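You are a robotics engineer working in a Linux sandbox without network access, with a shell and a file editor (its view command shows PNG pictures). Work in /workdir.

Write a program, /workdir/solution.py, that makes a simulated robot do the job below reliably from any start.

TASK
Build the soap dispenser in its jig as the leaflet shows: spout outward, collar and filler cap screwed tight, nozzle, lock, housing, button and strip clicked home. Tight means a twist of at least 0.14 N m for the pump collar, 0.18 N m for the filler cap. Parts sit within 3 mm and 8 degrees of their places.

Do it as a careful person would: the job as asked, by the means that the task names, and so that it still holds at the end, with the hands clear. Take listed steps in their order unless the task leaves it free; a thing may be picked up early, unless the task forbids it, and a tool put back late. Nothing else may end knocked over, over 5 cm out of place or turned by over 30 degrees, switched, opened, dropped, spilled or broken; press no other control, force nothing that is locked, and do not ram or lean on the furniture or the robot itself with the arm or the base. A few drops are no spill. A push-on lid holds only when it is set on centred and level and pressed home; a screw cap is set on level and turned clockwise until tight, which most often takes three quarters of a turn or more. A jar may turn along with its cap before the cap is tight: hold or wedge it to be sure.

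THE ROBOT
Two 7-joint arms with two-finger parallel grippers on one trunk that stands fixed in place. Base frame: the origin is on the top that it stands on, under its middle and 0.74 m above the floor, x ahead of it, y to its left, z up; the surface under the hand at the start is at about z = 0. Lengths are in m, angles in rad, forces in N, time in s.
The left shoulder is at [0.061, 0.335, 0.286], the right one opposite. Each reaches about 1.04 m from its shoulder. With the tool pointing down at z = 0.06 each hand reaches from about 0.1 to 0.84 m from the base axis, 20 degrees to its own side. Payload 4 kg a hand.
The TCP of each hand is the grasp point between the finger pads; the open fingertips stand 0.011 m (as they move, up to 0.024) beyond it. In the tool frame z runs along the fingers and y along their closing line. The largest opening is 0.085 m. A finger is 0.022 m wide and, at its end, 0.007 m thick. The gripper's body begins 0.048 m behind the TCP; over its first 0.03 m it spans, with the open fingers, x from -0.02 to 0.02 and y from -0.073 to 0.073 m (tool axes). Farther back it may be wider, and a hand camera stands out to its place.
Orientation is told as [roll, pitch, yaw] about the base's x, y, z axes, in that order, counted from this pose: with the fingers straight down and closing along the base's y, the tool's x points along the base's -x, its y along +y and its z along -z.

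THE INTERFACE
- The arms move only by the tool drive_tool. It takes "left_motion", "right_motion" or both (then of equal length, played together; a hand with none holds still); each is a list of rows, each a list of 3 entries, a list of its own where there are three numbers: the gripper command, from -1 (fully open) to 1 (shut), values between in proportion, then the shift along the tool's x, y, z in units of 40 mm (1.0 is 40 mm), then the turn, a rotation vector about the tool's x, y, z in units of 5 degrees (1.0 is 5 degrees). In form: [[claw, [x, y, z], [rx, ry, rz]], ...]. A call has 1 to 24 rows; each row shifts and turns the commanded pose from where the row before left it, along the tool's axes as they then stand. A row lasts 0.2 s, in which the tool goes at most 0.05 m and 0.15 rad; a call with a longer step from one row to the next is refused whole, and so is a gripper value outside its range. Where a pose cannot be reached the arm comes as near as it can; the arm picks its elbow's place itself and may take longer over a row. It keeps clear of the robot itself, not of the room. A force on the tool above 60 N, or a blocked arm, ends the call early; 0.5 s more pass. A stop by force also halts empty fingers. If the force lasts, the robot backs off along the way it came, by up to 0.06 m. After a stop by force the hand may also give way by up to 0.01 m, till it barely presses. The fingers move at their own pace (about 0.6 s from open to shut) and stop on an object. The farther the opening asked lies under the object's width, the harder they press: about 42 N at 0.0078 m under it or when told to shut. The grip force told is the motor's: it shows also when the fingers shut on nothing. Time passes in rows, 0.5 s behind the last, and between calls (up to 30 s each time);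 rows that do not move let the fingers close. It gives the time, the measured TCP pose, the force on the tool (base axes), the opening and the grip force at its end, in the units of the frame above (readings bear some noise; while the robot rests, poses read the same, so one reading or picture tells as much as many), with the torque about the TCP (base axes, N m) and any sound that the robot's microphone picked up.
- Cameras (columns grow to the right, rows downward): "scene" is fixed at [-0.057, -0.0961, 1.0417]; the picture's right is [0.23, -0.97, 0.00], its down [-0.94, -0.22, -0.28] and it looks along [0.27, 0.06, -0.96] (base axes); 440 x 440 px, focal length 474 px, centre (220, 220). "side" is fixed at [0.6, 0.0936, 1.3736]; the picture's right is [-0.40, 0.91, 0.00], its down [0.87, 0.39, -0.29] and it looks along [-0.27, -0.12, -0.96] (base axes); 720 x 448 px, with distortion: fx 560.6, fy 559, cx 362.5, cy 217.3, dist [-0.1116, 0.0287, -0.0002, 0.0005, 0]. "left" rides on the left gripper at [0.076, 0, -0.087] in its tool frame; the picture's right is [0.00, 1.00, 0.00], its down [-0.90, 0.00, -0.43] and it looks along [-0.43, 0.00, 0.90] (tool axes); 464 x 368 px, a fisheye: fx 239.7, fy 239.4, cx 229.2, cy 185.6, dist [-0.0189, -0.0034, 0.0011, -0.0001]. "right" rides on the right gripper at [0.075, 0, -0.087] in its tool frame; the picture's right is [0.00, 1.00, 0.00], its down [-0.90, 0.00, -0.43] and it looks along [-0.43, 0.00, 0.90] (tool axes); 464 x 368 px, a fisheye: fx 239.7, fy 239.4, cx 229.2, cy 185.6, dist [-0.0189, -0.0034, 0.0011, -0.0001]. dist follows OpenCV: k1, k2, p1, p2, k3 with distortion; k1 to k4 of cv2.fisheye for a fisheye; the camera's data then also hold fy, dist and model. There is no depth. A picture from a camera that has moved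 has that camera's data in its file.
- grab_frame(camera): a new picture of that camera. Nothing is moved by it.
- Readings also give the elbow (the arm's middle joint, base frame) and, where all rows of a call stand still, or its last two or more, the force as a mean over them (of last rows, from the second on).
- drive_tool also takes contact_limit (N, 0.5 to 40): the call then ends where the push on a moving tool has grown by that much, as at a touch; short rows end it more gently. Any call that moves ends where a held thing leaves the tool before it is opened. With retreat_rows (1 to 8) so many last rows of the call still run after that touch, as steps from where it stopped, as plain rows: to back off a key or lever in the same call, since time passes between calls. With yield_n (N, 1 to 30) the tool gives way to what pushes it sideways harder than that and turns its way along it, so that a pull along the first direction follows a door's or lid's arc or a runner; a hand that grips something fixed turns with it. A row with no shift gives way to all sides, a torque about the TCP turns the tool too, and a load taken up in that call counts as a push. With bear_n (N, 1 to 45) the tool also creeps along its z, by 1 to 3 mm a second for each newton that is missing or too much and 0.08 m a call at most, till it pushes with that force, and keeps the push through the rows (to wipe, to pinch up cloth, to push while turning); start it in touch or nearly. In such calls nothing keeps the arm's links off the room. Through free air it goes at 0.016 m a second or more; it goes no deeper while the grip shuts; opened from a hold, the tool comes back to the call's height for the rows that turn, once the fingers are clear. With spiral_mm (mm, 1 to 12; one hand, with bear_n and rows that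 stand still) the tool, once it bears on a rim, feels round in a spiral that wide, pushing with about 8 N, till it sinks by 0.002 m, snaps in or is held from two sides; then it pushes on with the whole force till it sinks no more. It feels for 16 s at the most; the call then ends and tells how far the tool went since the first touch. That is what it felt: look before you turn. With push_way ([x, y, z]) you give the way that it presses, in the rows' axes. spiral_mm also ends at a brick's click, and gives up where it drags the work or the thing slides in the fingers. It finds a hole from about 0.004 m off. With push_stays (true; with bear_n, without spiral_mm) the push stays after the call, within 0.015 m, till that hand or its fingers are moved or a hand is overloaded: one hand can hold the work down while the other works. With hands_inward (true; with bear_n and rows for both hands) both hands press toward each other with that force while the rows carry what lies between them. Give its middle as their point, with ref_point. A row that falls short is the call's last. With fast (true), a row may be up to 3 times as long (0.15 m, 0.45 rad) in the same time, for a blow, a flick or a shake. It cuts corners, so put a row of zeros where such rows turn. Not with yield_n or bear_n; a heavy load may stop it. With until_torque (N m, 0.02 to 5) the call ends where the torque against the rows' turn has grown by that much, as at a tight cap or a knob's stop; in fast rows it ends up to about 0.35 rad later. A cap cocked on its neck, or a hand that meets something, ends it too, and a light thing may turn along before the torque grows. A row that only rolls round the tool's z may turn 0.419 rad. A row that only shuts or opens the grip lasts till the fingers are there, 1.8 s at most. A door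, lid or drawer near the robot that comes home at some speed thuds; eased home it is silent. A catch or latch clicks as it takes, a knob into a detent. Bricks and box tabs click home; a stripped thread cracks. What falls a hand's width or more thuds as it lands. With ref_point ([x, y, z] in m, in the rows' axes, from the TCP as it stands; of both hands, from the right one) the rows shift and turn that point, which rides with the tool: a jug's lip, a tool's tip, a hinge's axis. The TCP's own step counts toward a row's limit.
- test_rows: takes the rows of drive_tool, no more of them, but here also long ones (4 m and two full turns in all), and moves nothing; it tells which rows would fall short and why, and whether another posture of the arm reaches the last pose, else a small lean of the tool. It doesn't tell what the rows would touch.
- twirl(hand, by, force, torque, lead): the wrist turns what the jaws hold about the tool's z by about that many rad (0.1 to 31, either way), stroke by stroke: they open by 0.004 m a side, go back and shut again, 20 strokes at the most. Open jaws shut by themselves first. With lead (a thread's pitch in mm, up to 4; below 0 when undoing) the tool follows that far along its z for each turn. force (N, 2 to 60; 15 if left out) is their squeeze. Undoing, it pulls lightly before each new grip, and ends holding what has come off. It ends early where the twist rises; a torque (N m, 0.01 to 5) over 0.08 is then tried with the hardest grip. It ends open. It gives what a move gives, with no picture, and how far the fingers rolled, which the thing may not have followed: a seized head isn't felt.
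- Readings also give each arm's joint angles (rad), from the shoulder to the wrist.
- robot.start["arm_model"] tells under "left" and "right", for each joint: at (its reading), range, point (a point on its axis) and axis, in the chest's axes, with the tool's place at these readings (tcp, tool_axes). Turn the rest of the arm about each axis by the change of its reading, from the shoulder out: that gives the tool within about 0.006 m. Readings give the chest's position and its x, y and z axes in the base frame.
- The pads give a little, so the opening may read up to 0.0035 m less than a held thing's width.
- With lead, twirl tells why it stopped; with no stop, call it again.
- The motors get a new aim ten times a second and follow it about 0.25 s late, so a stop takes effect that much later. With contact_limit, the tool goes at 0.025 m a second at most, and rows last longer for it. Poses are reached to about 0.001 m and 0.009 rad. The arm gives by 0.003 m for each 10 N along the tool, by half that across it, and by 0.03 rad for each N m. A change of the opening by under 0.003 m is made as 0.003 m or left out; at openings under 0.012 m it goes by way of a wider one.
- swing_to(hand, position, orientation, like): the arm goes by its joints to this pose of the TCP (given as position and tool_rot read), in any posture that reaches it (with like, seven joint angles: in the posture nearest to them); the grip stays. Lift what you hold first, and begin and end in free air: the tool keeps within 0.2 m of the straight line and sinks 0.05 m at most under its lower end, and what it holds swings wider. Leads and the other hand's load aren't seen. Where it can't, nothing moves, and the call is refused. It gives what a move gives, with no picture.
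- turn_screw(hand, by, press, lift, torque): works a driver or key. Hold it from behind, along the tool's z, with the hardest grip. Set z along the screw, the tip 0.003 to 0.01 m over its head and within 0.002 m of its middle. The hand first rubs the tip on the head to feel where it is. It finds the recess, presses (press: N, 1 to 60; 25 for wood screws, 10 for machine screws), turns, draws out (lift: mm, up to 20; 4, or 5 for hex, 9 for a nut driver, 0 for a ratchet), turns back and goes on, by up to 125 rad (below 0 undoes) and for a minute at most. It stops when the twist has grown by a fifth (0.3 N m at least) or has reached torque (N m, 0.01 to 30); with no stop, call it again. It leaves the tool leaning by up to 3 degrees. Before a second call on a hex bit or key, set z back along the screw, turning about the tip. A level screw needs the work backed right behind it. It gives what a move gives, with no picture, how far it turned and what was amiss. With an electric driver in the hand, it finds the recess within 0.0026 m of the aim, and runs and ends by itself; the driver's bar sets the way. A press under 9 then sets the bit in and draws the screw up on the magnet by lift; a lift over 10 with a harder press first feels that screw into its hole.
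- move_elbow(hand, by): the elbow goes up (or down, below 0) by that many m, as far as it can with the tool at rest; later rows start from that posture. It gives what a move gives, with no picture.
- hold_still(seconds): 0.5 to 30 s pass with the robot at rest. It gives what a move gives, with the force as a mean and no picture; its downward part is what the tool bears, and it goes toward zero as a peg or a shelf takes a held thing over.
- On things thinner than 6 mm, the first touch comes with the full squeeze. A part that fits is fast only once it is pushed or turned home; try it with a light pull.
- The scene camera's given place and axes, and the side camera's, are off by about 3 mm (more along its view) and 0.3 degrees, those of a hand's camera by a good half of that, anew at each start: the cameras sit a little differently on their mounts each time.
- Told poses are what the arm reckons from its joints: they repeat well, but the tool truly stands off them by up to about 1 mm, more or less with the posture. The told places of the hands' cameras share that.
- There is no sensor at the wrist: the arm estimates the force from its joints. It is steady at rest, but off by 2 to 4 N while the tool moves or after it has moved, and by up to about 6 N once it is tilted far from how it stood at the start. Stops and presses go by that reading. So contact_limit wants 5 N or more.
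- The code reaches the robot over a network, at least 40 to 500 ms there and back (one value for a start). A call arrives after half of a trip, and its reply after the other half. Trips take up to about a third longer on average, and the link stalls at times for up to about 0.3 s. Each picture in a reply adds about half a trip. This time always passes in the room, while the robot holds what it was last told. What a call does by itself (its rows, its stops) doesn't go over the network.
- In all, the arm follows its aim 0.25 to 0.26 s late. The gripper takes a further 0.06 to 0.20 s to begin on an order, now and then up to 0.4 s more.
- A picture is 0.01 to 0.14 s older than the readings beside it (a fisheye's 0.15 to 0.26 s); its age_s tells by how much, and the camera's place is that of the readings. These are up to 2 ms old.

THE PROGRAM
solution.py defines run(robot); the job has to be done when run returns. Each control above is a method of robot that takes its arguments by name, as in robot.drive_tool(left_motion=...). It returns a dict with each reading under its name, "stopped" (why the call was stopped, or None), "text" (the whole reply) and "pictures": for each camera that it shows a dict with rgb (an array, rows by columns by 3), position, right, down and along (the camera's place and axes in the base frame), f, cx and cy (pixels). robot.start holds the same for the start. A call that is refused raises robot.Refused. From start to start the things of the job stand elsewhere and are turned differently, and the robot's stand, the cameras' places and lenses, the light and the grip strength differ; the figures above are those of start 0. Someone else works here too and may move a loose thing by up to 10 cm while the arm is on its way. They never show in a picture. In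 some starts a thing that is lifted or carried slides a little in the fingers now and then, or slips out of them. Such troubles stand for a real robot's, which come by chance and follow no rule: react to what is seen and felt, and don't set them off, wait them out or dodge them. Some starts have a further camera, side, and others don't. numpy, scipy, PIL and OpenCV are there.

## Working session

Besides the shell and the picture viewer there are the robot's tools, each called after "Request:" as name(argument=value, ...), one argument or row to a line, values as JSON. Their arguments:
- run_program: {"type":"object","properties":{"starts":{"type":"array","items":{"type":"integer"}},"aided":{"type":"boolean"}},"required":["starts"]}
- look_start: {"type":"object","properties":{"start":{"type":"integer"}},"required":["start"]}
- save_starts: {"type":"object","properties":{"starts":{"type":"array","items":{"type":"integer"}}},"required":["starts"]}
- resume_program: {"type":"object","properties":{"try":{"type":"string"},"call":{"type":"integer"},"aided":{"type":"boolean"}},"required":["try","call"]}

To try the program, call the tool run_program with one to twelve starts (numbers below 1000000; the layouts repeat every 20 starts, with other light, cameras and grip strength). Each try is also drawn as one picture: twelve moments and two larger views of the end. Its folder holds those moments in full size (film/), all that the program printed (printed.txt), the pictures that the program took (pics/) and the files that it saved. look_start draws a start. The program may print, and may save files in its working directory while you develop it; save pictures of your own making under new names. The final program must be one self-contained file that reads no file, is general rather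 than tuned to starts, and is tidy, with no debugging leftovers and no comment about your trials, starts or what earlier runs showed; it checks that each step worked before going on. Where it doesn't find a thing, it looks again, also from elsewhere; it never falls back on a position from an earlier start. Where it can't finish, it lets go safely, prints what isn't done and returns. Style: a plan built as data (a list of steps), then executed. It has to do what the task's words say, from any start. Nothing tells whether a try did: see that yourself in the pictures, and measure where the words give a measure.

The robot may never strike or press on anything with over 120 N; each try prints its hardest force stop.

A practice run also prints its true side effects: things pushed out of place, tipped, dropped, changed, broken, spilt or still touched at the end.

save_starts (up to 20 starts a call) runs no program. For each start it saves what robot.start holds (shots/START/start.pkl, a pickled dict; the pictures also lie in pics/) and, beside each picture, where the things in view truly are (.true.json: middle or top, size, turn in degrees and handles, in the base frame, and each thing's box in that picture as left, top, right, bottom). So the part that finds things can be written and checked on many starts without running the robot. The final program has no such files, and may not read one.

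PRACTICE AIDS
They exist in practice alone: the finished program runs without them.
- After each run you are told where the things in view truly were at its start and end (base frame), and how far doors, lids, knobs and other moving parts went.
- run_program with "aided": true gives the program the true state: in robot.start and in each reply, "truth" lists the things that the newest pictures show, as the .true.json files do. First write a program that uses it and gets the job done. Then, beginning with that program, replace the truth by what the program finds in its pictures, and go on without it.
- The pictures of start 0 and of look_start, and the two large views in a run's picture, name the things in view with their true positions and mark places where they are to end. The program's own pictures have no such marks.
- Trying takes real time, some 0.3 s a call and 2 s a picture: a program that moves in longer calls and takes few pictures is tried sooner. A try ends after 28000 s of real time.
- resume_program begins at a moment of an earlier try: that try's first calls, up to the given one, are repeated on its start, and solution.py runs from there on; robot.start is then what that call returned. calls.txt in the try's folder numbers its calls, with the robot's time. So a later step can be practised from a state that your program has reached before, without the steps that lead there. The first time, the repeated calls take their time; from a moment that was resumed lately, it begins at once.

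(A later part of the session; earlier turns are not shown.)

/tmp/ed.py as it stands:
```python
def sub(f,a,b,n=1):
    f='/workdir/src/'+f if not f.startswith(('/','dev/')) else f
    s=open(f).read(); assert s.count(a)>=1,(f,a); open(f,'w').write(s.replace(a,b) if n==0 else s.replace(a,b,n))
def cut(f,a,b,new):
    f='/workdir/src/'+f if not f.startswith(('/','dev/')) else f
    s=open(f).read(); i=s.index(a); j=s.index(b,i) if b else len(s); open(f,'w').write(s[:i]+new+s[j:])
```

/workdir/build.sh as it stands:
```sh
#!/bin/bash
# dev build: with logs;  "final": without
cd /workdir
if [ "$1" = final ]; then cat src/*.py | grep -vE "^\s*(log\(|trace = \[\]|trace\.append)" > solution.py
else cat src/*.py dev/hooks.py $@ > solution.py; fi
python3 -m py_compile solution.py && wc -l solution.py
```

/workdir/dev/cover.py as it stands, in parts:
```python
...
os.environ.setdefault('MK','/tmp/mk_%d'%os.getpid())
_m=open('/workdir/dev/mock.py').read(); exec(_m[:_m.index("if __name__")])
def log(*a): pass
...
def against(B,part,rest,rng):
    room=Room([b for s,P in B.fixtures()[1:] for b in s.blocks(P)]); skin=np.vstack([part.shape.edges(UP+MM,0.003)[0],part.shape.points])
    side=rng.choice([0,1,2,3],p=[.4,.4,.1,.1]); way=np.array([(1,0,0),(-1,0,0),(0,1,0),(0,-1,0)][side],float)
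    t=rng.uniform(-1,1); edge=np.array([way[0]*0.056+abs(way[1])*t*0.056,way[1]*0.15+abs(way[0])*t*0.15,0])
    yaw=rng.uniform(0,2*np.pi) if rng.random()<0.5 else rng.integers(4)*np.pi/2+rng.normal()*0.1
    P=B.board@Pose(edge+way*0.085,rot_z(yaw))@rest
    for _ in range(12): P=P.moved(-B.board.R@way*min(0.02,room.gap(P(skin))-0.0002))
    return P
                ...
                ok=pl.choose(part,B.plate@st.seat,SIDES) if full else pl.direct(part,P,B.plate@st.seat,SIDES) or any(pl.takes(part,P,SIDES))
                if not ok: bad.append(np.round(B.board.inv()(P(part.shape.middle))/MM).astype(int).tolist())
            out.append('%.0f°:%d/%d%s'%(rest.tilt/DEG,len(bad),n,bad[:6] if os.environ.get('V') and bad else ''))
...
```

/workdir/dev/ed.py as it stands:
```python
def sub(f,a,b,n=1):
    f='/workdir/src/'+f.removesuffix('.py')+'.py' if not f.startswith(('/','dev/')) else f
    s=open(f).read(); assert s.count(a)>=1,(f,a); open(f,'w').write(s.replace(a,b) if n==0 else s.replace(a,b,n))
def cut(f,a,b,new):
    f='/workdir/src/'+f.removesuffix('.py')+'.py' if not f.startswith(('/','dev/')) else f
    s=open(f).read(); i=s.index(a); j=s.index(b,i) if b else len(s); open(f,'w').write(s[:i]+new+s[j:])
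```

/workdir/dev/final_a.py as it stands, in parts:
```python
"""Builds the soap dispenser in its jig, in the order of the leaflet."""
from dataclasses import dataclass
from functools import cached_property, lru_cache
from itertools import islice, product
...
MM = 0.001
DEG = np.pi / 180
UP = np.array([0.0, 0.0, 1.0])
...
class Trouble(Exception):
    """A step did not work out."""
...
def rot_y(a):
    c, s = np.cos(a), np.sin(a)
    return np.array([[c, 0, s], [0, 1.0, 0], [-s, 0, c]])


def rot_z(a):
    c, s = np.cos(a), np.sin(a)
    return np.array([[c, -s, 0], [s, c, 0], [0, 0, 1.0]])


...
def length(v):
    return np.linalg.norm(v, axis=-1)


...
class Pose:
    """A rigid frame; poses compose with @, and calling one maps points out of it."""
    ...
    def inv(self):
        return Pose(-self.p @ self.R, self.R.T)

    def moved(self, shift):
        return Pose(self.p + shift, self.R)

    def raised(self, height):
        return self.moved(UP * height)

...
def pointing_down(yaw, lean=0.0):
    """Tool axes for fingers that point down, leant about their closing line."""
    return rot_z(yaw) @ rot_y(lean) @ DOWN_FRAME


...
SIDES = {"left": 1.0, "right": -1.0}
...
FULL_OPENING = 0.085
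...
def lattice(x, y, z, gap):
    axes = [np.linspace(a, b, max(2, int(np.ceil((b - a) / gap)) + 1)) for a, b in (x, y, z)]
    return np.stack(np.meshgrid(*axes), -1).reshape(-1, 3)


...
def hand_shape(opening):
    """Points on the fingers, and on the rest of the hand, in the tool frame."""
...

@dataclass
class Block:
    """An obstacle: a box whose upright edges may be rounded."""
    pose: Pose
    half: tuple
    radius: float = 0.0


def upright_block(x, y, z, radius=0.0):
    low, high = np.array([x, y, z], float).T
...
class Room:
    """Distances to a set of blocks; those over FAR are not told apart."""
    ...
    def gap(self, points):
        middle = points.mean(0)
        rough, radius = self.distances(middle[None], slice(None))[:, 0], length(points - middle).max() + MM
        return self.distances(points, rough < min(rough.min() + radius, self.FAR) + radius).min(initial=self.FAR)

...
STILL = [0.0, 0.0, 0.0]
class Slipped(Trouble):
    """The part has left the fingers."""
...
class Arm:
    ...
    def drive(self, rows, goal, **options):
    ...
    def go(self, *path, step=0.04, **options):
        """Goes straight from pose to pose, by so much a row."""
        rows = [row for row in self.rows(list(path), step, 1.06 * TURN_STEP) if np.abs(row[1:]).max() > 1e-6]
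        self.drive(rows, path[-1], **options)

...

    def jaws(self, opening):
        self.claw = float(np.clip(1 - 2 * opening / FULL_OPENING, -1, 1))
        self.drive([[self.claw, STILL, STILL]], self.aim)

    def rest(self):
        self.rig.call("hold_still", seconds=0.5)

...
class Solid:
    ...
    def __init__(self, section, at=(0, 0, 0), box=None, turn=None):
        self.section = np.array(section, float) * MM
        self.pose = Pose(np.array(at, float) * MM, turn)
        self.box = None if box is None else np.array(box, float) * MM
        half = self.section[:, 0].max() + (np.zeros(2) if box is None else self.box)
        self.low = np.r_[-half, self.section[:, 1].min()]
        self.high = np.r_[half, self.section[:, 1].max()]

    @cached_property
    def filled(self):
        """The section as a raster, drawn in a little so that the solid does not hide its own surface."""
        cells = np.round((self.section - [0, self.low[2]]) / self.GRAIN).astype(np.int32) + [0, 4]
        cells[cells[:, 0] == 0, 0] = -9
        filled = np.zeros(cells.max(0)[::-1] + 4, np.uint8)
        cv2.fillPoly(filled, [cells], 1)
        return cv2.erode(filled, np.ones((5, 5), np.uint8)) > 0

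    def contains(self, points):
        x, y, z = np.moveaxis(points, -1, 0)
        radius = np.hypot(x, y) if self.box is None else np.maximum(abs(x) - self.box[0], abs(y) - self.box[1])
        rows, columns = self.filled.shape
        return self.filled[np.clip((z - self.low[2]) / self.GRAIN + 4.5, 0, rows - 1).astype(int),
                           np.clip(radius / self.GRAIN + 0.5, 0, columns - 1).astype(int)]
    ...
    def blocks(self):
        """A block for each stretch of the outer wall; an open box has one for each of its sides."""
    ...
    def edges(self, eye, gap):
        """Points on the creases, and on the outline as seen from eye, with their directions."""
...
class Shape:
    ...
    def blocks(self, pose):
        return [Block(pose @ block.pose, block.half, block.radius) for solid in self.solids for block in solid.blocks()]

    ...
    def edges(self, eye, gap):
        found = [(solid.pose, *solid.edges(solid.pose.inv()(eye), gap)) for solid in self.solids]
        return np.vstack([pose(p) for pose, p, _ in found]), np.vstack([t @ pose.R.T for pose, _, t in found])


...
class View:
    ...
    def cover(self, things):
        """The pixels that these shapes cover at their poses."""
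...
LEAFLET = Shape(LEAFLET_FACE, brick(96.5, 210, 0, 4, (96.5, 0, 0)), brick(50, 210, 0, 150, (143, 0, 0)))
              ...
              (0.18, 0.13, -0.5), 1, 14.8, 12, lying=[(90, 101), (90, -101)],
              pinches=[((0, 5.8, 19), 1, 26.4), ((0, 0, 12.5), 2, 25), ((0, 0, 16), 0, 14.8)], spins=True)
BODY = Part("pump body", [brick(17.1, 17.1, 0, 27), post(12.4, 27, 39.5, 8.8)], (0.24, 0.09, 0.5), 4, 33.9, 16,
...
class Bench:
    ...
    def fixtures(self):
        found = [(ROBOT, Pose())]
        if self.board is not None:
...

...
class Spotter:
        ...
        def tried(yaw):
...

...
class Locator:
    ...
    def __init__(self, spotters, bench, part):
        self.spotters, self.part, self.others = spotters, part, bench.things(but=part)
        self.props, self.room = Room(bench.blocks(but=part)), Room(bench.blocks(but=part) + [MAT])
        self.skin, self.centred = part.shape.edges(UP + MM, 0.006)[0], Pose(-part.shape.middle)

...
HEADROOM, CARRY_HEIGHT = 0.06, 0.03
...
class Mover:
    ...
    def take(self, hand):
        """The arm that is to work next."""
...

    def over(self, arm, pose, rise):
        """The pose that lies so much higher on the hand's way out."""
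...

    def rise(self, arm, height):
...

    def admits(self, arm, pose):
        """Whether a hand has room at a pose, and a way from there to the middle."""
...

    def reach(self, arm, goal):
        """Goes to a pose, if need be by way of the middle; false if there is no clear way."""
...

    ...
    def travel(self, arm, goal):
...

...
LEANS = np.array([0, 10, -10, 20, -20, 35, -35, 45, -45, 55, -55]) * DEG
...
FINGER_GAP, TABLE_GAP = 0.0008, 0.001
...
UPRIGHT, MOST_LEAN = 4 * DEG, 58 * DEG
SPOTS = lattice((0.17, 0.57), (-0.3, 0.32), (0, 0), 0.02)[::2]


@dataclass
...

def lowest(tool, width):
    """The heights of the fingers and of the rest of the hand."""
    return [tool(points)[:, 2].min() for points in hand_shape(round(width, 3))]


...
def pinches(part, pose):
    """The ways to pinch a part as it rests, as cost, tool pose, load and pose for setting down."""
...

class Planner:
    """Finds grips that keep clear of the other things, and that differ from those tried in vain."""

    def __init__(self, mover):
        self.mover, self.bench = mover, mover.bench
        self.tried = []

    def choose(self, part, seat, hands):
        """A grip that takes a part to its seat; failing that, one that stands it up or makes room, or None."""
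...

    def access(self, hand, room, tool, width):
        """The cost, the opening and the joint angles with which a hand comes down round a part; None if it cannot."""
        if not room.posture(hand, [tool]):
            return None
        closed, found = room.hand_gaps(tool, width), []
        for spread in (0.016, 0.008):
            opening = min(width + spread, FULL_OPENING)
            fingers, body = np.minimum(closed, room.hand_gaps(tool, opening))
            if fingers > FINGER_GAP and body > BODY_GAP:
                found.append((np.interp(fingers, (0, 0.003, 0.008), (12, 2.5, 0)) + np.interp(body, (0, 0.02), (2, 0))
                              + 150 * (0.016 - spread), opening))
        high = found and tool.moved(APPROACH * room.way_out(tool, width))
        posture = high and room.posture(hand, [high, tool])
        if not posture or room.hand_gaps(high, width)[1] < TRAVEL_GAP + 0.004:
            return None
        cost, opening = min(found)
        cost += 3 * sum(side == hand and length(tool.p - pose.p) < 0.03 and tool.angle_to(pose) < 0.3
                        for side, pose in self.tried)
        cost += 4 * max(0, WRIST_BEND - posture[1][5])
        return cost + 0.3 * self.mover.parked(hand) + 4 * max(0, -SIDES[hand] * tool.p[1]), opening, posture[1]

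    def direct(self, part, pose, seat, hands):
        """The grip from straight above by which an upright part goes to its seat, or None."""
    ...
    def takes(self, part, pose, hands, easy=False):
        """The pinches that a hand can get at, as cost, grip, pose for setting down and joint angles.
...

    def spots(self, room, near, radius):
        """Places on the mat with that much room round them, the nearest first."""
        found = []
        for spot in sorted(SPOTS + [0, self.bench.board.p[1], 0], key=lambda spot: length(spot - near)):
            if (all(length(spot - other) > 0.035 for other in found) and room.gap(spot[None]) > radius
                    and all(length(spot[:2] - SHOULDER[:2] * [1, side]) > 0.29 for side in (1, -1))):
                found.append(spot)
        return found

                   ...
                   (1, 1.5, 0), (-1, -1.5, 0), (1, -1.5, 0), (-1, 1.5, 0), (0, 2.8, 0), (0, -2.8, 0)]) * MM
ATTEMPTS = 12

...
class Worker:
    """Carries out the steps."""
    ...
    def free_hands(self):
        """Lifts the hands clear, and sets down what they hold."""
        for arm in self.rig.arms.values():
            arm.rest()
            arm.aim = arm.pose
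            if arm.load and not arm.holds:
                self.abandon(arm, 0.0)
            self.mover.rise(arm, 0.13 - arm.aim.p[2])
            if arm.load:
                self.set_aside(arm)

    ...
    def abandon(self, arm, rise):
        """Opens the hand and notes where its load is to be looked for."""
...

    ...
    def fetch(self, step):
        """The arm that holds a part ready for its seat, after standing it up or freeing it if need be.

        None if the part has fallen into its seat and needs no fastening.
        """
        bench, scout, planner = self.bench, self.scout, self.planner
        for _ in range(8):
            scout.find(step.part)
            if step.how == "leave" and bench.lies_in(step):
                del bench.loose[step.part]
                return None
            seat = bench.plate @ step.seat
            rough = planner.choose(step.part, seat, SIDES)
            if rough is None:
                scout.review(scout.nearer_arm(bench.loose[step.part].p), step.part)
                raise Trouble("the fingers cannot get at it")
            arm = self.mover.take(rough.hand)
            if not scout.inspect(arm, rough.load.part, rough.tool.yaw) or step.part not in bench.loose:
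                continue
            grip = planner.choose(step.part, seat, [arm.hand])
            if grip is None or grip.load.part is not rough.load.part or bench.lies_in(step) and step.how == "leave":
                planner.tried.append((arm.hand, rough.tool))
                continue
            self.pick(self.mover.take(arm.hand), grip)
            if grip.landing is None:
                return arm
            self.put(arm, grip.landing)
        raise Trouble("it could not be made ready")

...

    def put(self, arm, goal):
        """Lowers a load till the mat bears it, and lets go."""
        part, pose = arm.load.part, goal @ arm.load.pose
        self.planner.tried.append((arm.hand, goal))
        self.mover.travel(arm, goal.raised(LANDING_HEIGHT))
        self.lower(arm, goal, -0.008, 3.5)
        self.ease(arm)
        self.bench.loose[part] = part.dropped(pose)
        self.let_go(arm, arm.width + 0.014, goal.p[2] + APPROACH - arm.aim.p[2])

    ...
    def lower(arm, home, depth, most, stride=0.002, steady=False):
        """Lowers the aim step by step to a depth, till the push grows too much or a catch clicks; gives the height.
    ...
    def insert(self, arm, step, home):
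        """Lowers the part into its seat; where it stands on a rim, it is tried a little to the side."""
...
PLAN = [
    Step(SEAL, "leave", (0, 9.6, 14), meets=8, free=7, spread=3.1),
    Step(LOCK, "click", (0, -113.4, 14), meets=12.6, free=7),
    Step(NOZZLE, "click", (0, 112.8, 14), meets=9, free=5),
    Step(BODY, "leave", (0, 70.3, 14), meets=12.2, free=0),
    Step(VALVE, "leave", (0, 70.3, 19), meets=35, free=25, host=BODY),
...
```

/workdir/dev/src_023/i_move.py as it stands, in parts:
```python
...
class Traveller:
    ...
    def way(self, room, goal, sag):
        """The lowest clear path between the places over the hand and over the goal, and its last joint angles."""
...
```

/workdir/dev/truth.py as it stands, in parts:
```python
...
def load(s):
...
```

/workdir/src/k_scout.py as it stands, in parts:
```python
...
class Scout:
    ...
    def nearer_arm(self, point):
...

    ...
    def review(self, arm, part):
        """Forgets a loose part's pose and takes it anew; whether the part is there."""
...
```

```bash
cd /workdir && python3 - <<'E'
import sys
sys.path.insert(0,'/workdir/dev')
from ed import *
sub('a_geometry','from dataclasses import dataclass\n','from contextlib import suppress\nfrom dataclasses import dataclass\n')
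sub('c_drive',"""    def jaws(self, opening):
        self.claw = float(np.clip(1 - 2 * opening / FULL_OPENING, -1, 1))
        self.drive([[self.claw, STILL, STILL]], self.aim)
""","""    def jaws(self, opening):
        \"\"\"Moves the fingers. A part may stir as they close; whether they hold it is told by the readings.\"\"\"
        self.claw = float(np.clip(1 - 2 * opening / FULL_OPENING, -1, 1))
        with suppress(Slipped):
            self.drive([[self.claw, STILL, STILL]], self.aim)
""")
sub('d_shapes','''    @cached_property
    def undersides(self):''','''    @cached_property
    def skin(self):
        """Points along all edges."""
        return self.edges(UP + MM, 0.006)[0]

    @cached_property
    def undersides(self):''')
sub('h_find',"self.skin, self.centred = part.shape.edges(UP + MM, 0.006)[0], Pose(-part.shape.middle)","self.skin, self.centred = part.shape.skin, Pose(-part.shape.middle)")
sub('f_parts',"((0, 0, 12.5), 2, 25), ((0, 0, 16), 0, 14.8)], spins=True)","((0, 0, 12.5), 2, 25), ((0, 0, 16), 0, 14.8), ((0, 0, 5), 0, 14.8)],\n              spins=True)")
sub('j_grip',"def access(self, hand, room, tool, width):","def access(self, hand, room, tool, width, spreads=(0.016, 0.008)):")
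sub('j_grip',"for spread in (0.016, 0.008):","for spread in spreads:")
sub('j_grip','''def lowest(tool, width):''','''@dataclass
class Drag:
    """A hand's pose with its shut fingertips on top of a part, and the shift that draws the part into the open."""
    hand: str
    tool: Pose
    shift: np.ndarray


def lowest(tool, width):''')
sub('j_grip','''class Planner:''','''def touches(point):
    """The tool's poses at which the shut fingertips rest on a point."""
    for yaw, lean in product(np.arange(0, 360, 30) * DEG, LEANS[:7]):
        axes = pointing_down(yaw, lean)
        tips = hand_shape(0.0)[0] @ axes.T
        contact = tips[tips[:, 2] < tips[:, 2].min() + 0.3 * MM].mean(0)
        for x, y in product((0, 0.006, -0.006) if lean == 0 else (0,), (0, 0.003, -0.003)):
            yield 2 * abs(lean) + 100 * np.hypot(x, y), Pose(point - contact + axes @ [x, y, 0], axes)


class Planner:''')
sub('j_grip','''    def spots(self, room, near, radius):''','''    def slides(self, part):
        """The shifts by which a part can slide, first those that leave the most pinches free."""
        pose, room = self.bench.loose[part], Room(self.bench.blocks(but=part))
        skin = pose(part.shape.skin) + UP * 0.002
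        least = min(room.gap(skin), MM) - 0.5 * MM
        hands = [tool(np.vstack(hand_shape(round(load.width + 0.012, 3)))) for _, tool, load, _ in pinches(part, pose)]
        hands = hands[::1 + len(hands) // 40]

        def cost(shift):
            blocked = sum(room.gap(points + shift) < FINGER_GAP for points in hands) / max(len(hands), 1)
            return blocked + 3 * abs(length(shift) - 0.025)

        return sorted((shift for shift in SLIDES if length(shift) > 0.01
                       and all(room.gap(skin + share * shift) > least for share in np.linspace(0.2, 1, 5))), key=cost)

    def dragging(self, part):
        """A way to draw a part with the fingertips to where it can be pinched, or None."""
        skin = self.bench.loose[part](part.shape.skin)
        top, starts = skin[skin[:, 2] > skin[:, 2].max() - 0.5 * MM].mean(0), []
        rooms = {hand: self.mover.room(hand, but=part) for hand in SIDES}
        for hand, (cost, tool) in product(SIDES, touches(top)):
            if access := self.access(hand, rooms[hand], tool, 0.0, spreads=[0.0]):
                starts.append((cost + access[0], hand, tool))
        for shift, (_, hand, tool) in product(self.slides(part), sorted(starts, key=first)[:12]):
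            if all(self.access(hand, rooms[hand], tool.moved(share * shift), 0.0, [0.0]) for share in (0.5, 1)):
                return Drag(hand, tool, shift)
        return None

    def spots(self, room, near, radius):''')
sub('j_grip','''SPOTS = lattice((0.17, 0.57), (-0.3, 0.32), (0, 0), 0.02)[::2]
''','''SPOTS = lattice((0.17, 0.57), (-0.3, 0.32), (0, 0), 0.02)[::2]
SLIDES = lattice((-0.04, 0.04), (-0.04, 0.04), (0, 0), 0.005)[::2]
''')
sub('l_work',"""                self.abandon(arm, 0.0)
            self.mover.rise""","""                self.abandon(arm, 0.0)
            elif arm.holds and not arm.load:
                arm.jaws(arm.width + 0.012)
            self.mover.rise""")
sub('l_work',"""                scout.review(scout.nearer_arm(bench.loose[step.part].p), step.part)
                raise Trouble("the fingers cannot get at it")
""","""                there = scout.review(scout.nearer_arm(bench.loose[step.part].p), step.part)
                if there and planner.choose(step.part, seat, SIDES) is None:
                    self.drag(step.part)
                raise Trouble("the fingers could not get at it")
""")
sub('l_work','''    def put(self, arm, goal):''','''    def drag(self, part):
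        """Presses lightly on a part that is hemmed in and draws it into the open, if there is a way."""
        drag = self.planner.dragging(part)
        log('drag', part.name, drag and (drag.hand, np.round(drag.tool.p, 3), round(drag.tool.yaw / DEG), round(180 - drag.tool.tilt / DEG), np.round(drag.shift / MM)))
        if drag is None:
            return
        arm = self.mover.take(drag.hand)
        self.planner.tried.append((arm.hand, drag.tool))
        arm.jaws(0.0)
        self.mover.travel(arm, self.mover.over(arm, drag.tool, HEADROOM))
        arm.go(drag.tool.raised(0.005), step=0.005, contact_limit=10)
        arm.clicked = False
        self.lower(arm, drag.tool, -0.006, 6, stride=0.001)
        self.bench.loose[part] = self.bench.loose[part].moved(drag.shift)
        arm.go(arm.aim.moved(drag.shift), step=0.003, contact_limit=15)
        self.mover.rise(arm, HEADROOM)
        arm.jaws(FULL_OPENING)

    def put(self, arm, goal):''')
sub('l_work','ATTEMPTS = 12','ATTEMPTS = 15')
E
./build.sh; python3 - <<'E'
s=open('/workdir/dev/cover.py').read()
s=s.replace("P=B.board@Pose(edge+way*0.085,rot_z(yaw))@rest\n","P=B.board@Pose(edge+way*(0.004+length(part.shape.size)/2),rot_z(yaw))@rest\n    room=Room([b for s,P in B.fixtures()[1:] if s is not LEAFLET for b in s.blocks(P)])\n")
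s=s.replace("                if not ok: bad.append(","""                if not ok and os.environ.get('DRAG'):
                    t1=time.time(); P0=P
                    for tr in range(3):
                        d=pl.dragging(part)
                        if d is None: break
                        B.loose[part]=P=P.moved(d.shift); ok=pl.direct(part,P,B.plate@st.seat,SIDES) or any(pl.takes(part,P,SIDES))
                        if ok: break
                    print('     ',part.name,round(rest.tilt/DEG),np.round(B.board.inv()(P0(part.shape.middle))/MM),'->',np.round(B.board.inv()(P(part.shape.middle))/MM),'OK' if ok else 'FAIL',tr,d and round(180-d.tool.tilt/DEG),'%.0fs'%(time.time()-t1),flush=True) if os.environ.get('V') else 0
                if not ok: bad.append(""")
open('/workdir/dev/cover.py','w').write(s)
E
export OMP_NUM_THREADS=1 OPENBLAS_NUM_THREADS=1 V=1 DRAG=1;  (timeout 550 python3 dev/cover.py A 10 seal lock nozzle valve spring piston sieve > /tmp/covA.txt 2>&1 &  timeout 550 python3 dev/cover.py B 8 seal lock nozzle valve spring collar  > /tmp/covB.txt 2>&1; wait); cat /tmp/covA.txt; echo; cat /tmp/covB.txt
```

```text
2388 solution.py
      tank seal 90 [  65. -138.   12.] -> [  90. -138.   12.] OK 0 0 8s
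      tank seal 90 [  12. -157.   12.] -> [  -3. -177.   12.] OK 0 0 8s
      tank seal 90 [-62. -53.  12.] -> [-87. -53.  12.] OK 0 0 9s
tank seal 90°:0/10 0°:0/10 36s
lock barrel 86°:0/10 0°:0/10 180°:0/10 15s
      soap nozzle 90 [-70.  95.   6.] -> [-100.  130.    6.] OK 0 0 9s
      soap nozzle 90 [-74. 101.   6.] -> [-94.  91.   6.] OK 0 0 9s
      soap nozzle 90 [69. 83.  6.] -> [89. 98.  6.] OK 0 0 10s
      soap nozzle 90 [ -73. -104.    6.] -> [-103. -109.    6.] OK 0 10 8s
      soap nozzle 90 [-69.  56.   6.] -> [-89.  71.   6.] OK 0 0 9s
soap nozzle 53°:0/10 168°:0/10 90°:0/10 90°:0/10 53°:0/10 0°:0/10 180°:0/10 57s
      check valve 104 [69.  0.  6.] -> [94.  0.  6.] OK 0 0 9s
check valve 104°:0/10 180°:0/10 0°:0/10 25s
      pump spring 90 [-68. 131.   8.] -> [-93. 146.   8.] OK 0 0 14s
      pump spring 90 [69. -7.  8.] -> [99. -7.  8.] OK 0 0 11s
pump spring 90°:0/10 0°:0/10 34s
      blue piston 99 [63. 95.  7.] -> [88. 95.  7.] OK 0 0 13s
      blue piston 99 [-65.  76.   7.] -> [-90.  76.   7.] OK 0 0 13s
      blue piston 99 [ 64. -54.   7.] -> [ 89. -54.   7.] OK 0 0 12s
blue piston 99°:0/10 0°:0/10 180°:0/10 58s
      filler sieve 75 [   9. -163.   11.] -> [   4. -198.   11.] OK 0 0 16s
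filler sieve 75°:0/10 0°:0/10 180°:0/10 31s

      tank seal 90 [ 11. -49.  26.] -> [  1. -29.  26.] OK 0 0 4s
      tank seal 0 [  2. -57.  19.] -> [  2. -32.  19.] OK 0 0 5s
      tank seal 0 [  4. -15.  19.] -> [ -1. -40.  19.] OK 0 0 5s
      tank seal 0 [-10. -11.  19.] -> [  0. -36.  19.] OK 0 10 4s
      tank seal 0 [  2. -59.  19.] -> [  2. -34.  19.] OK 0 0 5s
tank seal 90°:0/8 0°:0/8 39s
      lock barrel 86 [  1. -16.  23.] -> [ -4. -41.  23.] OK 0 10 4s
      lock barrel 86 [  17. -102.   23.] -> [  17. -102.   23.] FAIL 0 None 3s
lock barrel 86°:1/8[[17, -102, 23]] 0°:0/8 180°:0/8 41s
      soap nozzle 53 [ 53. -10.  19.] -> [ 88. -10.  19.] OK 0 0 10s
      soap nozzle 168 [-49. -50.  23.] -> [-89. -55.  23.] OK 0 0 9s
      soap nozzle 168 [-11.  -6.  27.] -> [ -1. -31.  27.] OK 0 0 5s
      soap nozzle 90 [  2. -49.  20.] -> [ -8. -39.  20.] OK 0 0 5s
      soap nozzle 90 [ -3. -53.  20.] -> [ 12. -33.  20.] FAIL 2 0 13s
      soap nozzle 90 [  4. -14.  20.] -> [ -6. -39.  20.] OK 0 10 5s
      soap nozzle 90 [  1. -24.  20.] -> [  1. -49.  20.] FAIL 2 0 13s
      soap nozzle 90 [ -2. -20.  20.] -> [ 13. -50.  20.] FAIL 2 10 14s
      soap nozzle 90 [ -4. -48.  20.] -> [  1. -38.  20.] OK 0 0 4s
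      soap nozzle 90 [-12. -54.  20.] -> [  3. -34.  20.] FAIL 2 0 14s
      soap nozzle 90 [ -8. -15.  20.] -> [ -3. -40.  20.] OK 0 0 5s
      soap nozzle 90 [-10. -49.  20.] -> [  5. -39.  20.] OK 0 0 4s
      soap nozzle 53 [  3. -35.  23.] -> [-12. -55.  23.] FAIL 2 0 18s
      soap nozzle 0 [ 12. -15.  27.] -> [  2. -40.  27.] OK 0 0 6s
      soap nozzle 180 [ -5. -48.  27.] -> [  0. -38.  27.] OK 0 0 6s
soap nozzle 53°:0/8 168°:0/8 90°:3/8[[12, -33, 20], [1, -49, 20], [13, -50, 20]] 90°:1/8[[3, -34, 20]] 53°:1/8[[-12, -55, 23]] 0°:0/8 180°:0/8 152s
      check valve 104 [-50. -25.  17.] -> [-90. -20.  17.] OK 0 0 10s
      check valve 104 [ 50. 117.  17.] -> [ 80. 102.  17.] OK 0 0 10s
check valve 104°:0/8 180°:0/8 0°:0/8 38s
      pump spring 90 [-25. 112.  22.] -> [-65. 142.  22.] OK 2 0 15s
      pump spring 90 [ 6. -6. 22.] -> [  1. -36.  22.] OK 0 20 4s
pump spring 90°:0/8 0°:0/8 26s
      pump collar 180 [ -2. -20.  21.] -> [  3. -35.  21.] OK 0 0 4s
      pump collar 180 [ -3. -22.  21.] -> [ -3. -37.  21.] OK 0 0 4s
      pump collar 180 [ -1. -42.  21.] -> [ -1. -37.  21.] OK 1 0 11s
      pump collar 180 [  4. -51.  21.] -> [ -6. -36.  21.] OK 0 0 6s
      pump collar 180 [  6. -30.  22.] -> [ -4. -35.  22.] OK 0 0 6s
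      pump collar 180 [  1. -45.  21.] -> [  1. -35.  21.] OK 0 0 4s
      pump collar 180 [  2. -27.  21.] -> [  2. -52.  21.] FAIL 2 0 22s
      pump collar 0 [  6. -50.  21.] -> [ -4. -35.  21.] OK 0 0 4s
      pump collar 0 [  4. -20.  21.] -> [ -1. -35.  21.] OK 0 0 4s
      pump collar 0 [  2. -52.  21.] -> [ -3. -37.  21.] OK 0 0 5s
      pump collar 0 [ -2. -55.  21.] -> [ -2. -35.  21.] OK 0 0 5s
      pump collar 0 [  3. -46.  21.] -> [ -2. -36.  21.] OK 0 0 5s
      pump collar 0 [  4. -47.  21.] -> [ -1. -37.  21.] OK 0 0 4s
pump collar 90°:0/8 180°:1/8[[2, -52, 21]] 0°:0/7 133s
```

```bash
cd /workdir && cat > dev/inject2.py <<'E'

# dev only: drops small parts into the tray or at the board's edge
INJ = {'rng': None, 'count': {}}
_line_up = Worker.line_up
def line_up(self, arm, step):
    if INJ['rng'] is None:
        s = self.rig.robot.start
        INJ['rng'] = np.random.default_rng(int(abs(s["left_position"][0] * 1e6 + s["right_position"][1] * 1e7)) + 5)
    rng, name = INJ['rng'], arm.load.part.name
    if name.split()[1] in 'seal barrel nozzle valve spring piston collar' and INJ['count'].get(name, 0) < (2 if 'nozzle' in name else 1):
        INJ['count'][name] = INJ['count'].get(name, 0) + 1
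        for _ in range(8):
            if rng.random() < 0.6: at = [rng.uniform(-0.008, 0.008), rng.choice([-0.057, -0.017, -0.04]) + rng.uniform(-0.004, 0.004), 0.055]
            else: at = [rng.choice([-1, 1]) * rng.uniform(0.057, 0.066), rng.uniform(-0.13, 0.13), 0.05]
            R = rot_z(rng.uniform(-0.6, 0.6)) @ (self.bench.plate @ arm.load.pose.inv()).R @ rot_y(rng.choice([-1, 1]) * rng.uniform(0.2, 0.6))
            goal = Pose(self.bench.board(at), R) @ Pose(-arm.load.pose.p)
            if self.mover.admits(arm, goal) and self.mover.reach(arm, goal):
                arm.jaws(arm.load.width + 0.006); arm.jaws(0.0)
                t = next((t for t in self.rig.readings.get('truth', []) if t['name'] == name), None)
                log('INJECT', name, t and (np.round((t['centre'] - self.bench.board.p) * 1000), t['tilt']))
                raise Slipped("INJECTED")
    return _line_up(self, arm, step)
Worker.line_up = line_up
del PLAN[8:]
E
./build.sh dev/inject2.py
```

```text
2412 solution.py
```

Request:
run_program(
  starts=[502,503,507,509,510,516],
  aided=true,
)

```text
start 502: the program ran to its end; ended at 4978 s after 2109 calls; force stops 0; side effects: none; picture: runs/033_start502/film.png
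truly, at the start (base frame, m): pump body middle [0.094, 0.029, 0.02], turned -169.0 degrees; check valve middle [0.167, 0.164, 0.011], turned 108.0 degrees; pump spring middle [0.367, 0.208, 0.011], turned -35.0 degrees; blue piston middle [0.237, -0.165, 0.02], turned -79.0 degrees; tank seal middle [0.437, -0.21, 0.005], turned 117.0 degrees; soap tank middle [0.211, 0.02, 0.028], turned 39.0 degrees; filler sieve middle [0.173, -0.207, 0.011], turned 175.0 degrees; pump collar middle [0.19, 0.266, 0.007], turned 28.0 degrees; soap nozzle middle [0.211, 0.173, 0.006], turned 52.0 degrees; lock barrel middle [0.477, 0.011, 0.009], turned -55.0 degrees; pump housing middle [0.547, 0.26, 0.024], turned -55.0 degrees; push button middle [0.408, 0.339, 0.008], turned 80.0 degrees; filler cap middle [0.47, -0.101, 0.009], turned -88.0 degrees; front strip middle [0.403, -0.288, 0.006], turned -135.0 degrees; leaflet middle [0.64, -0.02, 0.133], turned -90.0 degrees; pressure gauge middle [0.396, -0.46, 0.026], turned -90.0 degrees
truly, at the end (base frame, m): pump body middle [0.094, 0.029, 0.02], turned -169.0 degrees; check valve middle [0.167, 0.164, 0.011], turned 108.0 degrees; pump spring middle [0.433, 0.285, 0.008], turned -179.0 degrees; blue piston middle [0.237, -0.165, 0.02], turned -79.0 degrees; tank seal middle [0.366, -0.011, 0.019], turned -130.0 degrees; soap tank middle [0.211, 0.02, 0.028], turned 39.0 degrees; filler sieve middle [0.173, -0.207, 0.011], turned 175.0 degrees; pump collar middle [0.19, 0.266, 0.007], turned 28.0 degrees; soap nozzle middle [0.357, -0.033, 0.02], turned 175.0 degrees; lock barrel middle [0.366, -0.134, 0.03], turned -151.0 degrees; pump housing middle [0.547, 0.26, 0.024], turned -55.0 degrees; push button middle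 [0.408, 0.339, 0.008], turned 80.0 degrees; filler cap middle [0.47, -0.101, 0.009], turned -88.0 degrees; front strip middle [0.403, -0.288, 0.006], turned -135.0 degrees; pressure gauge middle [0.396, -0.46, 0.026], turned -90.0 degrees
tank seal: INJECTED
tank seal: it is nowhere to be seen
tank seal: the fingers could not get at it
lock barrel: INJECTED
soap nozzle: INJECTED
soap nozzle: INJECTED
soap nozzle: no camera can get close to it
soap nozzle: no camera can get close to it
soap nozzle: no camera can get close to it
soap nozzle: the fingers could not get at it
soap nozzle: the fingers could not get at it
soap nozzle: no camera can get close to it
soap nozzle: the fingers could not get at it
soap nozzle: the fingers could not get at it
soap nozzle: the fingers could not get at it
soap nozzle: the fingers could not get at it
soap nozzle: the fingers could not get at it
soap nozzle: the fingers could not get at it
soap nozzle: the fingers could not get at it
Not done: soap nozzle, pump body, check valve, pump spring, blue piston, pump collar

start 503: the program ran to its end; ended at 2971 s after 1221 calls; force stops 0; side effects: none; picture: runs/033_start503/film.png
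truly, at the start (base frame, m): pump body middle [0.273, 0.165, 0.02], turned -104.0 degrees; check valve middle [0.44, -0.106, 0.011], turned 67.0 degrees; pump spring middle [0.454, 0.125, 0.011], turned -45.0 degrees; blue piston middle [0.51, -0.103, 0.02], turned 27.0 degrees; tank seal middle [0.155, -0.24, 0.005], turned -44.0 degrees; soap tank middle [0.288, -0.34, 0.028], turned 55.0 degrees; filler sieve middle [0.188, -0.184, 0.011], turned 19.0 degrees; pump collar middle [0.278, 0.242, 0.007], turned 80.0 degrees; soap nozzle middle [0.497, 0.178, 0.006], turned -120.0 degrees; lock barrel middle [0.493, -0.193, 0.009], turned 156.0 degrees; pump housing middle [0.351, 0.164, 0.024], turned 70.0 degrees; push button middle [0.144, 0.252, 0.008], turned 91.0 degrees; filler cap middle [0.155, -0.077, 0.009], turned -167.0 degrees; front strip middle [0.398, -0.421, 0.006], turned -149.0 degrees; pressure gauge middle [0.396, -0.51, 0.026], turned -90.0 degrees; leaflet middle [0.643, -0.095, 0.133], turned -91.0 degrees
truly, at the end (base frame, m): pump body middle [0.273, 0.165, 0.02], turned -104.0 degrees; check valve middle [0.44, -0.106, 0.011], turned 67.0 degrees; pump spring middle [0.442, 0.131, 0.008], turned 31.0 degrees; blue piston middle [0.51, -0.103, 0.02], turned 27.0 degrees; tank seal middle [0.365, -0.06, 0.019], turned -38.0 degrees; soap tank middle [0.288, -0.34, 0.028], turned 55.0 degrees; filler sieve middle [0.188, -0.184, 0.011], turned 19.0 degrees; pump collar middle [0.278, 0.242, 0.007], turned 80.0 degrees; soap nozzle middle [0.497, 0.178, 0.006], turned -120.0 degrees; lock barrel middle [0.375, -0.095, 0.023], turned 150.0 degrees; pump housing middle [0.351, 0.164, 0.024], turned 70.0 degrees; push button middle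 [0.144, 0.252, 0.008], turned 91.0 degrees; filler cap middle [0.155, -0.077, 0.009], turned -167.0 degrees; front strip middle [0.49, -0.37, 0.006], turned -150.0 degrees; pressure gauge middle [0.396, -0.51, 0.026], turned -90.0 degrees
tank seal: INJECTED
tank seal: it slipped in the fingers
lock barrel: INJECTED
lock barrel: it could not be made ready
lock barrel: the fingers did not close on it as expected
lock barrel: the fingers did not close on it as expected
lock barrel: the fingers did not close on it as expected
lock barrel: the fingers did not close on it as expected
lock barrel: the fingers did not close on it as expected
lock barrel: the fingers did not close on it as expected
lock barrel: the fingers did not close on it as expected
lock barrel: the fingers did not close on it as expected
lock barrel: the fingers did not close on it as expected
lock barrel: the fingers did not close on it as expected
lock barrel: the fingers did not close on it as expected
lock barrel: it slipped in the fingers
lock barrel: the fingers did not close on it as expected
Not done: lock barrel, soap nozzle, pump body, check valve, pump spring, blue piston, pump collar

start 507: the program ran to its end; ended at 5122 s after 1901 calls; force stops 0; side effects: none; picture: runs/033_start507/film.png
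truly, at the start (base frame, m): pump body middle [0.366, 0.229, 0.02], turned -120.0 degrees; check valve middle [0.339, 0.086, 0.011], turned 73.0 degrees; pump spring middle [0.457, 0.282, 0.011], turned 167.0 degrees; blue piston middle [0.538, 0.184, 0.02], turned -126.0 degrees; tank seal middle [0.528, -0.162, 0.005], turned 149.0 degrees; soap tank middle [0.483, -0.286, 0.028], turned -1.0 degrees; filler sieve middle [0.258, -0.267, 0.011], turned -64.0 degrees; pump collar middle [0.512, 0.271, 0.007], turned 120.0 degrees; soap nozzle middle [0.254, 0.186, 0.006], turned -22.0 degrees; lock barrel middle [0.547, 0.028, 0.009], turned -62.0 degrees; pump housing middle [0.342, 0.305, 0.024], turned 81.0 degrees; push button middle [0.534, 0.34, 0.008], turned 31.0 degrees; filler cap middle [0.242, -0.106, 0.009], turned -89.0 degrees; front strip middle [0.286, -0.195, 0.006], turned 70.0 degrees; back plate middle [0.416, 0.03, 0.024], turned -90.0 degrees; leaflet middle [0.689, -0.005, 0.133], turned -92.0 degrees
truly, at the end (base frame, m): pump body middle [0.366, 0.229, 0.02], turned -120.0 degrees; check valve middle [0.339, 0.086, 0.011], turned 73.0 degrees; pump spring middle [0.575, 0.245, 0.008], turned 165.0 degrees; blue piston middle [0.538, 0.184, 0.02], turned -126.0 degrees; tank seal middle [0.416, 0.04, 0.019], turned 93.0 degrees; soap tank middle [0.483, -0.286, 0.028], turned -1.0 degrees; filler sieve middle [0.258, -0.267, 0.011], turned -64.0 degrees; pump collar middle [0.512, 0.271, 0.007], turned 120.0 degrees; soap nozzle middle [0.424, -0.028, 0.027], turned -112.0 degrees; lock barrel middle [0.416, -0.082, 0.03], turned -76.0 degrees; pump housing middle [0.342, 0.305, 0.024], turned 81.0 degrees; push button middle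 [0.534, 0.34, 0.008], turned 31.0 degrees; filler cap middle [0.242, -0.106, 0.009], turned -89.0 degrees; front strip middle [0.286, -0.195, 0.006], turned 70.0 degrees; pressure gauge middle [0.446, -0.41, 0.026], turned -90.0 degrees; hose tail middle [0.346, -0.385, 0.02], turned -90.0 degrees
tank seal: INJECTED
tank seal: it is nowhere to be seen
tank seal: it is nowhere to be seen
lock barrel: INJECTED
soap nozzle: INJECTED
soap nozzle: no camera can get close to it
soap nozzle: the fingers could not get at it
soap nozzle: the fingers could not get at it
soap nozzle: the right arm was stopped: stopped in row 12 (right hand): the force on the tool changed by as much as was asked; the commanded pose now lies on the row's line, as far along as the tool got
soap nozzle: the right arm was stopped: stopped in row 11 (right hand): the force on the tool changed by as much as was asked; the commanded pose now lies on the row's line, as far along as the tool got
soap nozzle: the fingers could not get at it
soap nozzle: the fingers could not get at it
soap nozzle: the fingers did not close on it as expected
soap nozzle: the left arm was stopped: stopped in row 12 (left hand): the force on the tool changed by as much as was asked; the commanded pose now lies on the row's line, as far along as the tool got
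soap nozzle: the fingers could not get at it
soap nozzle: the fingers could not get at it
soap nozzle: INJECTED
soap nozzle: it is nowhere to be seen
soap nozzle: no camera can get close to it
Not done: soap nozzle, pump body, check valve, pump spring, blue piston, pump collar

start 509: the program ran to its end; ended at 6506 s after 2621 calls; force stops 0; side effects: none; picture: runs/033_start509/film.png
truly, at the start (base frame, m): pump body middle [0.075, 0.123, 0.02], turned 84.0 degrees; check valve middle [0.166, 0.095, 0.011], turned -4.0 degrees; pump spring middle [0.159, 0.3, 0.011], turned -122.0 degrees; blue piston middle [0.169, -0.189, 0.02], turned -163.0 degrees; tank seal middle [0.413, 0.07, 0.005], turned -62.0 degrees; soap tank middle [0.233, -0.281, 0.028], turned -51.0 degrees; filler sieve middle [0.412, -0.106, 0.011], turned 103.0 degrees; pump collar middle [0.12, 0.044, 0.007], turned 145.0 degrees; soap nozzle middle [0.263, 0.277, 0.006], turned 117.0 degrees; lock barrel middle [0.177, -0.073, 0.009], turned 95.0 degrees; pump housing middle [0.417, 0.261, 0.024], turned 100.0 degrees; push button middle [0.303, 0.37, 0.008], turned -115.0 degrees; filler cap middle [0.414, 0.009, 0.009], turned -157.0 degrees; front strip middle [0.139, -0.14, 0.006], turned -174.0 degrees; back plate middle [0.316, 0.03, 0.024], turned -90.0 degrees; leaflet middle [0.576, -0.028, 0.133], turned -93.0 degrees
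truly, at the end (base frame, m): pump body middle [0.075, 0.123, 0.02], turned 84.0 degrees; check valve middle [0.166, 0.095, 0.011], turned -4.0 degrees; pump spring middle [0.511, 0.266, 0.008], turned -5.0 degrees; blue piston middle [0.169, -0.189, 0.02], turned -163.0 degrees; tank seal middle [0.317, 0.04, 0.019], turned -66.0 degrees; soap tank middle [0.233, -0.281, 0.028], turned -51.0 degrees; filler sieve middle [0.42, -0.123, 0.011], turned 104.0 degrees; pump collar middle [0.12, 0.044, 0.007], turned 145.0 degrees; soap nozzle middle [0.325, -0.002, 0.02], turned -131.0 degrees; lock barrel middle [0.317, -0.084, 0.03], turned -62.0 degrees; pump housing middle [0.417, 0.261, 0.024], turned 100.0 degrees; push button middle [0.303, 0.37, 0.008], turned -115.0 degrees; filler cap middle [0.43, 0.05, 0.009], turned -157.0 degrees; front strip middle [0.19, -0.03, 0.006], turned 180.0 degrees; pressure gauge middle [0.346, -0.41, 0.026], turned -90.0 degrees
tank seal: INJECTED
lock barrel: INJECTED
lock barrel: it could not be made ready
lock barrel: the fingers could not get at it
lock barrel: the fingers could not get at it
lock barrel: the right arm was stopped: stopped in row 9 (right hand): the force on the tool changed by as much as was asked; the commanded pose now lies on the row's line, as far along as the tool got
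lock barrel: the fingers could not get at it
lock barrel: the left arm was stopped: stopped in row 9 (left hand): the force on the tool changed by as much as was asked; the commanded pose now lies on the row's line, as far along as the tool got
lock barrel: the left arm was stopped: stopped in row 9 (left hand): the force on the tool changed by as much as was asked; the commanded pose now lies on the row's line, as far along as the tool got
lock barrel: the fingers did not close on it as expected
soap nozzle: the fingers did not close on it as expected
soap nozzle: the fingers did not close on it as expected
soap nozzle: the left arm was stopped: stopped in row 13 (left hand): the force on the tool changed by as much as was asked; the commanded pose now lies on the row's line, as far along as the tool got
soap nozzle: INJECTED
soap nozzle: the fingers could not get at it
soap nozzle: the fingers could not get at it
soap nozzle: the fingers could not get at it
soap nozzle: the fingers could not get at it
soap nozzle: the fingers could not get at it
soap nozzle: the fingers could not get at it
soap nozzle: the fingers could not get at it
soap nozzle: the right arm was stopped: stopped in row 7 (right hand): the force on the tool changed by as much as was asked; the commanded pose now lies on the row's line, as far along as the tool got
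soap nozzle: the fingers could not get at it
soap nozzle: the fingers could not get at it
soap nozzle: the fingers could not get at it
Not done: soap nozzle, pump body, check valve, pump spring, blue piston, pump collar

start 510: the program ran to its end; ended at 10803 s after 4228 calls; force stops 0; side effects: none; picture: runs/033_start510/film.png
truly, at the start (base frame, m): pump body middle [0.396, 0.254, 0.02], turned -6.0 degrees; check valve middle [0.279, 0.013, 0.011], turned 70.0 degrees; pump spring middle [0.491, 0.351, 0.011], turned -69.0 degrees; blue piston middle [0.49, 0.275, 0.02], turned -79.0 degrees; tank seal middle [0.345, -0.18, 0.005], turned 68.0 degrees; soap tank middle [0.462, -0.29, 0.028], turned -18.0 degrees; filler sieve middle [0.35, -0.01, 0.011], turned 11.0 degrees; pump collar middle [0.318, 0.333, 0.007], turned 102.0 degrees; soap nozzle middle [0.197, 0.199, 0.006], turned -174.0 degrees; lock barrel middle [0.289, 0.149, 0.009], turned 95.0 degrees; pump housing middle [0.526, 0.042, 0.024], turned -176.0 degrees; push button middle [0.435, 0.408, 0.008], turned -38.0 degrees; filler cap middle [0.192, 0.003, 0.009], turned -140.0 degrees; front strip middle [0.53, -0.112, 0.006], turned -103.0 degrees; back plate middle [0.416, 0.03, 0.024], turned -90.0 degrees; leaflet middle [0.669, 0.095, 0.133], turned -90.0 degrees
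truly, at the end (base frame, m): pump body middle [0.396, 0.254, 0.02], turned -6.0 degrees; check valve middle [0.279, 0.013, 0.011], turned 70.0 degrees; pump spring middle [0.531, 0.333, 0.008], turned 150.0 degrees; blue piston middle [0.49, 0.275, 0.02], turned -79.0 degrees; tank seal middle [0.416, 0.04, 0.019], turned -18.0 degrees; soap tank middle [0.462, -0.29, 0.028], turned -18.0 degrees; filler sieve middle [0.31, -0.031, 0.011], turned 11.0 degrees; pump collar middle [0.318, 0.333, 0.007], turned 102.0 degrees; soap nozzle middle [0.414, -0.012, 0.02], turned -16.0 degrees; lock barrel middle [0.416, -0.082, 0.03], turned 54.0 degrees; pump housing middle [0.526, 0.042, 0.024], turned -176.0 degrees; push button middle [0.435, 0.408, 0.008], turned -38.0 degrees; filler cap middle [0.192, 0.003, 0.009], turned -140.0 degrees; front strip middle [0.371, -0.19, 0.006], turned -120.0 degrees; pressure gauge middle [0.446, -0.41, 0.026], turned -90.0 degrees; hose tail middle [0.346, -0.385, 0.02], turned -90.0 degrees
tank seal: INJECTED
tank seal: it is nowhere to be seen
tank seal: the fingers could not get at it
lock barrel: INJECTED
lock barrel: no camera can get close to it
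lock barrel: the fingers could not get at it
lock barrel: the fingers did not close on it as expected
lock barrel: the fingers did not close on it as expected
lock barrel: the fingers did not close on it as expected
lock barrel: it slipped in the fingers
lock barrel: the fingers did not close on it as expected
lock barrel: it could not be made ready
lock barrel: the fingers could not get at it
soap nozzle: INJECTED
soap nozzle: no camera can get close to it
soap nozzle: no camera can get close to it
soap nozzle: the fingers could not get at it
soap nozzle: the fingers could not get at it
soap nozzle: no camera can get close to it
soap nozzle: the left arm was stopped: stopped in row 9 (left hand): the force on the tool changed by as much as was asked; the commanded pose now lies on the row's line, as far along as the tool got
soap nozzle: the fingers could not get at it
soap nozzle: the fingers could not get at it
soap nozzle: the fingers could not get at it
soap nozzle: the fingers could not get at it
soap nozzle: the fingers could not get at it
soap nozzle: it is nowhere to be seen
soap nozzle: it is nowhere to be seen
soap nozzle: the fingers could not get at it
Not done: soap nozzle, pump body, check valve, pump spring, blue piston, pump collar

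start 516: the program ran to its end; ended at 2542 s after 1008 calls; force stops 0; side effects: none; picture: runs/033_start516/film.png
truly, at the start (base frame, m): pump body middle [0.484, 0.346, 0.02], turned 143.0 degrees; check valve middle [0.392, 0.178, 0.011], turned 71.0 degrees; pump spring middle [0.299, 0.084, 0.011], turned 178.0 degrees; blue piston middle [0.186, 0.028, 0.02], turned 28.0 degrees; tank seal middle [0.327, -0.195, 0.005], turned -82.0 degrees; soap tank middle [0.38, -0.359, 0.028], turned -165.0 degrees; filler sieve middle [0.293, -0.137, 0.011], turned 108.0 degrees; pump collar middle [0.399, 0.245, 0.007], turned 74.0 degrees; soap nozzle middle [0.508, 0.093, 0.006], turned -58.0 degrees; lock barrel middle [0.553, -0.022, 0.009], turned -112.0 degrees; pump housing middle [0.529, 0.259, 0.024], turned 38.0 degrees; push button middle [0.204, 0.215, 0.008], turned -97.0 degrees; filler cap middle [0.55, -0.282, 0.009], turned 147.0 degrees; front strip middle [0.432, -0.272, 0.006], turned -172.0 degrees; back plate middle [0.416, -0.02, 0.024], turned -90.0 degrees; leaflet middle [0.698, 0.01, 0.133], turned -91.0 degrees
truly, at the end (base frame, m): pump body middle [0.484, 0.346, 0.02], turned 143.0 degrees; check valve middle [0.392, 0.178, 0.011], turned 71.0 degrees; pump spring middle [0.304, 0.066, 0.008], turned -165.0 degrees; blue piston middle [0.186, 0.028, 0.02], turned 28.0 degrees; tank seal middle [0.416, -0.01, 0.019], turned -9.0 degrees; soap tank middle [0.38, -0.359, 0.028], turned -165.0 degrees; filler sieve middle [0.293, -0.137, 0.011], turned 108.0 degrees; pump collar middle [0.399, 0.245, 0.007], turned 74.0 degrees; soap nozzle middle [0.508, 0.093, 0.006], turned -58.0 degrees; lock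 barrel middle [0.41, -0.08, 0.028], turned -155.0 degrees; pump housing middle [0.529, 0.259, 0.024], turned 38.0 degrees; push button middle [0.204, 0.215, 0.008], turned -97.0 degrees; filler cap middle [0.55, -0.282, 0.009], turned 147.0 degrees; front strip middle [0.29, -0.059, 0.006], turned -150.0 degrees; pressure gauge middle [0.446, -0.46, 0.026], turned -90.0 degrees; hose tail middle [0.346, -0.435, 0.02], turned -90.0 degrees
tank seal: INJECTED
lock barrel: INJECTED
lock barrel: the fingers did not close on it as expected
lock barrel: the fingers did not close on it as expected
lock barrel: the fingers did not close on it as expected
lock barrel: the fingers did not close on it as expected
lock barrel: the fingers did not close on it as expected
lock barrel: the fingers did not close on it as expected
lock barrel: the fingers did not close on it as expected
lock barrel: the fingers did not close on it as expected
lock barrel: the fingers did not close on it as expected
lock barrel: the fingers did not close on it as expected
lock barrel: the fingers did not close on it as expected
lock barrel: the fingers did not close on it as expected
lock barrel: the fingers did not close on it as expected
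lock barrel: the fingers did not close on it as expected
Not done: lock barrel, soap nozzle, pump body, check valve, pump spring, blue piston, pump collar
```

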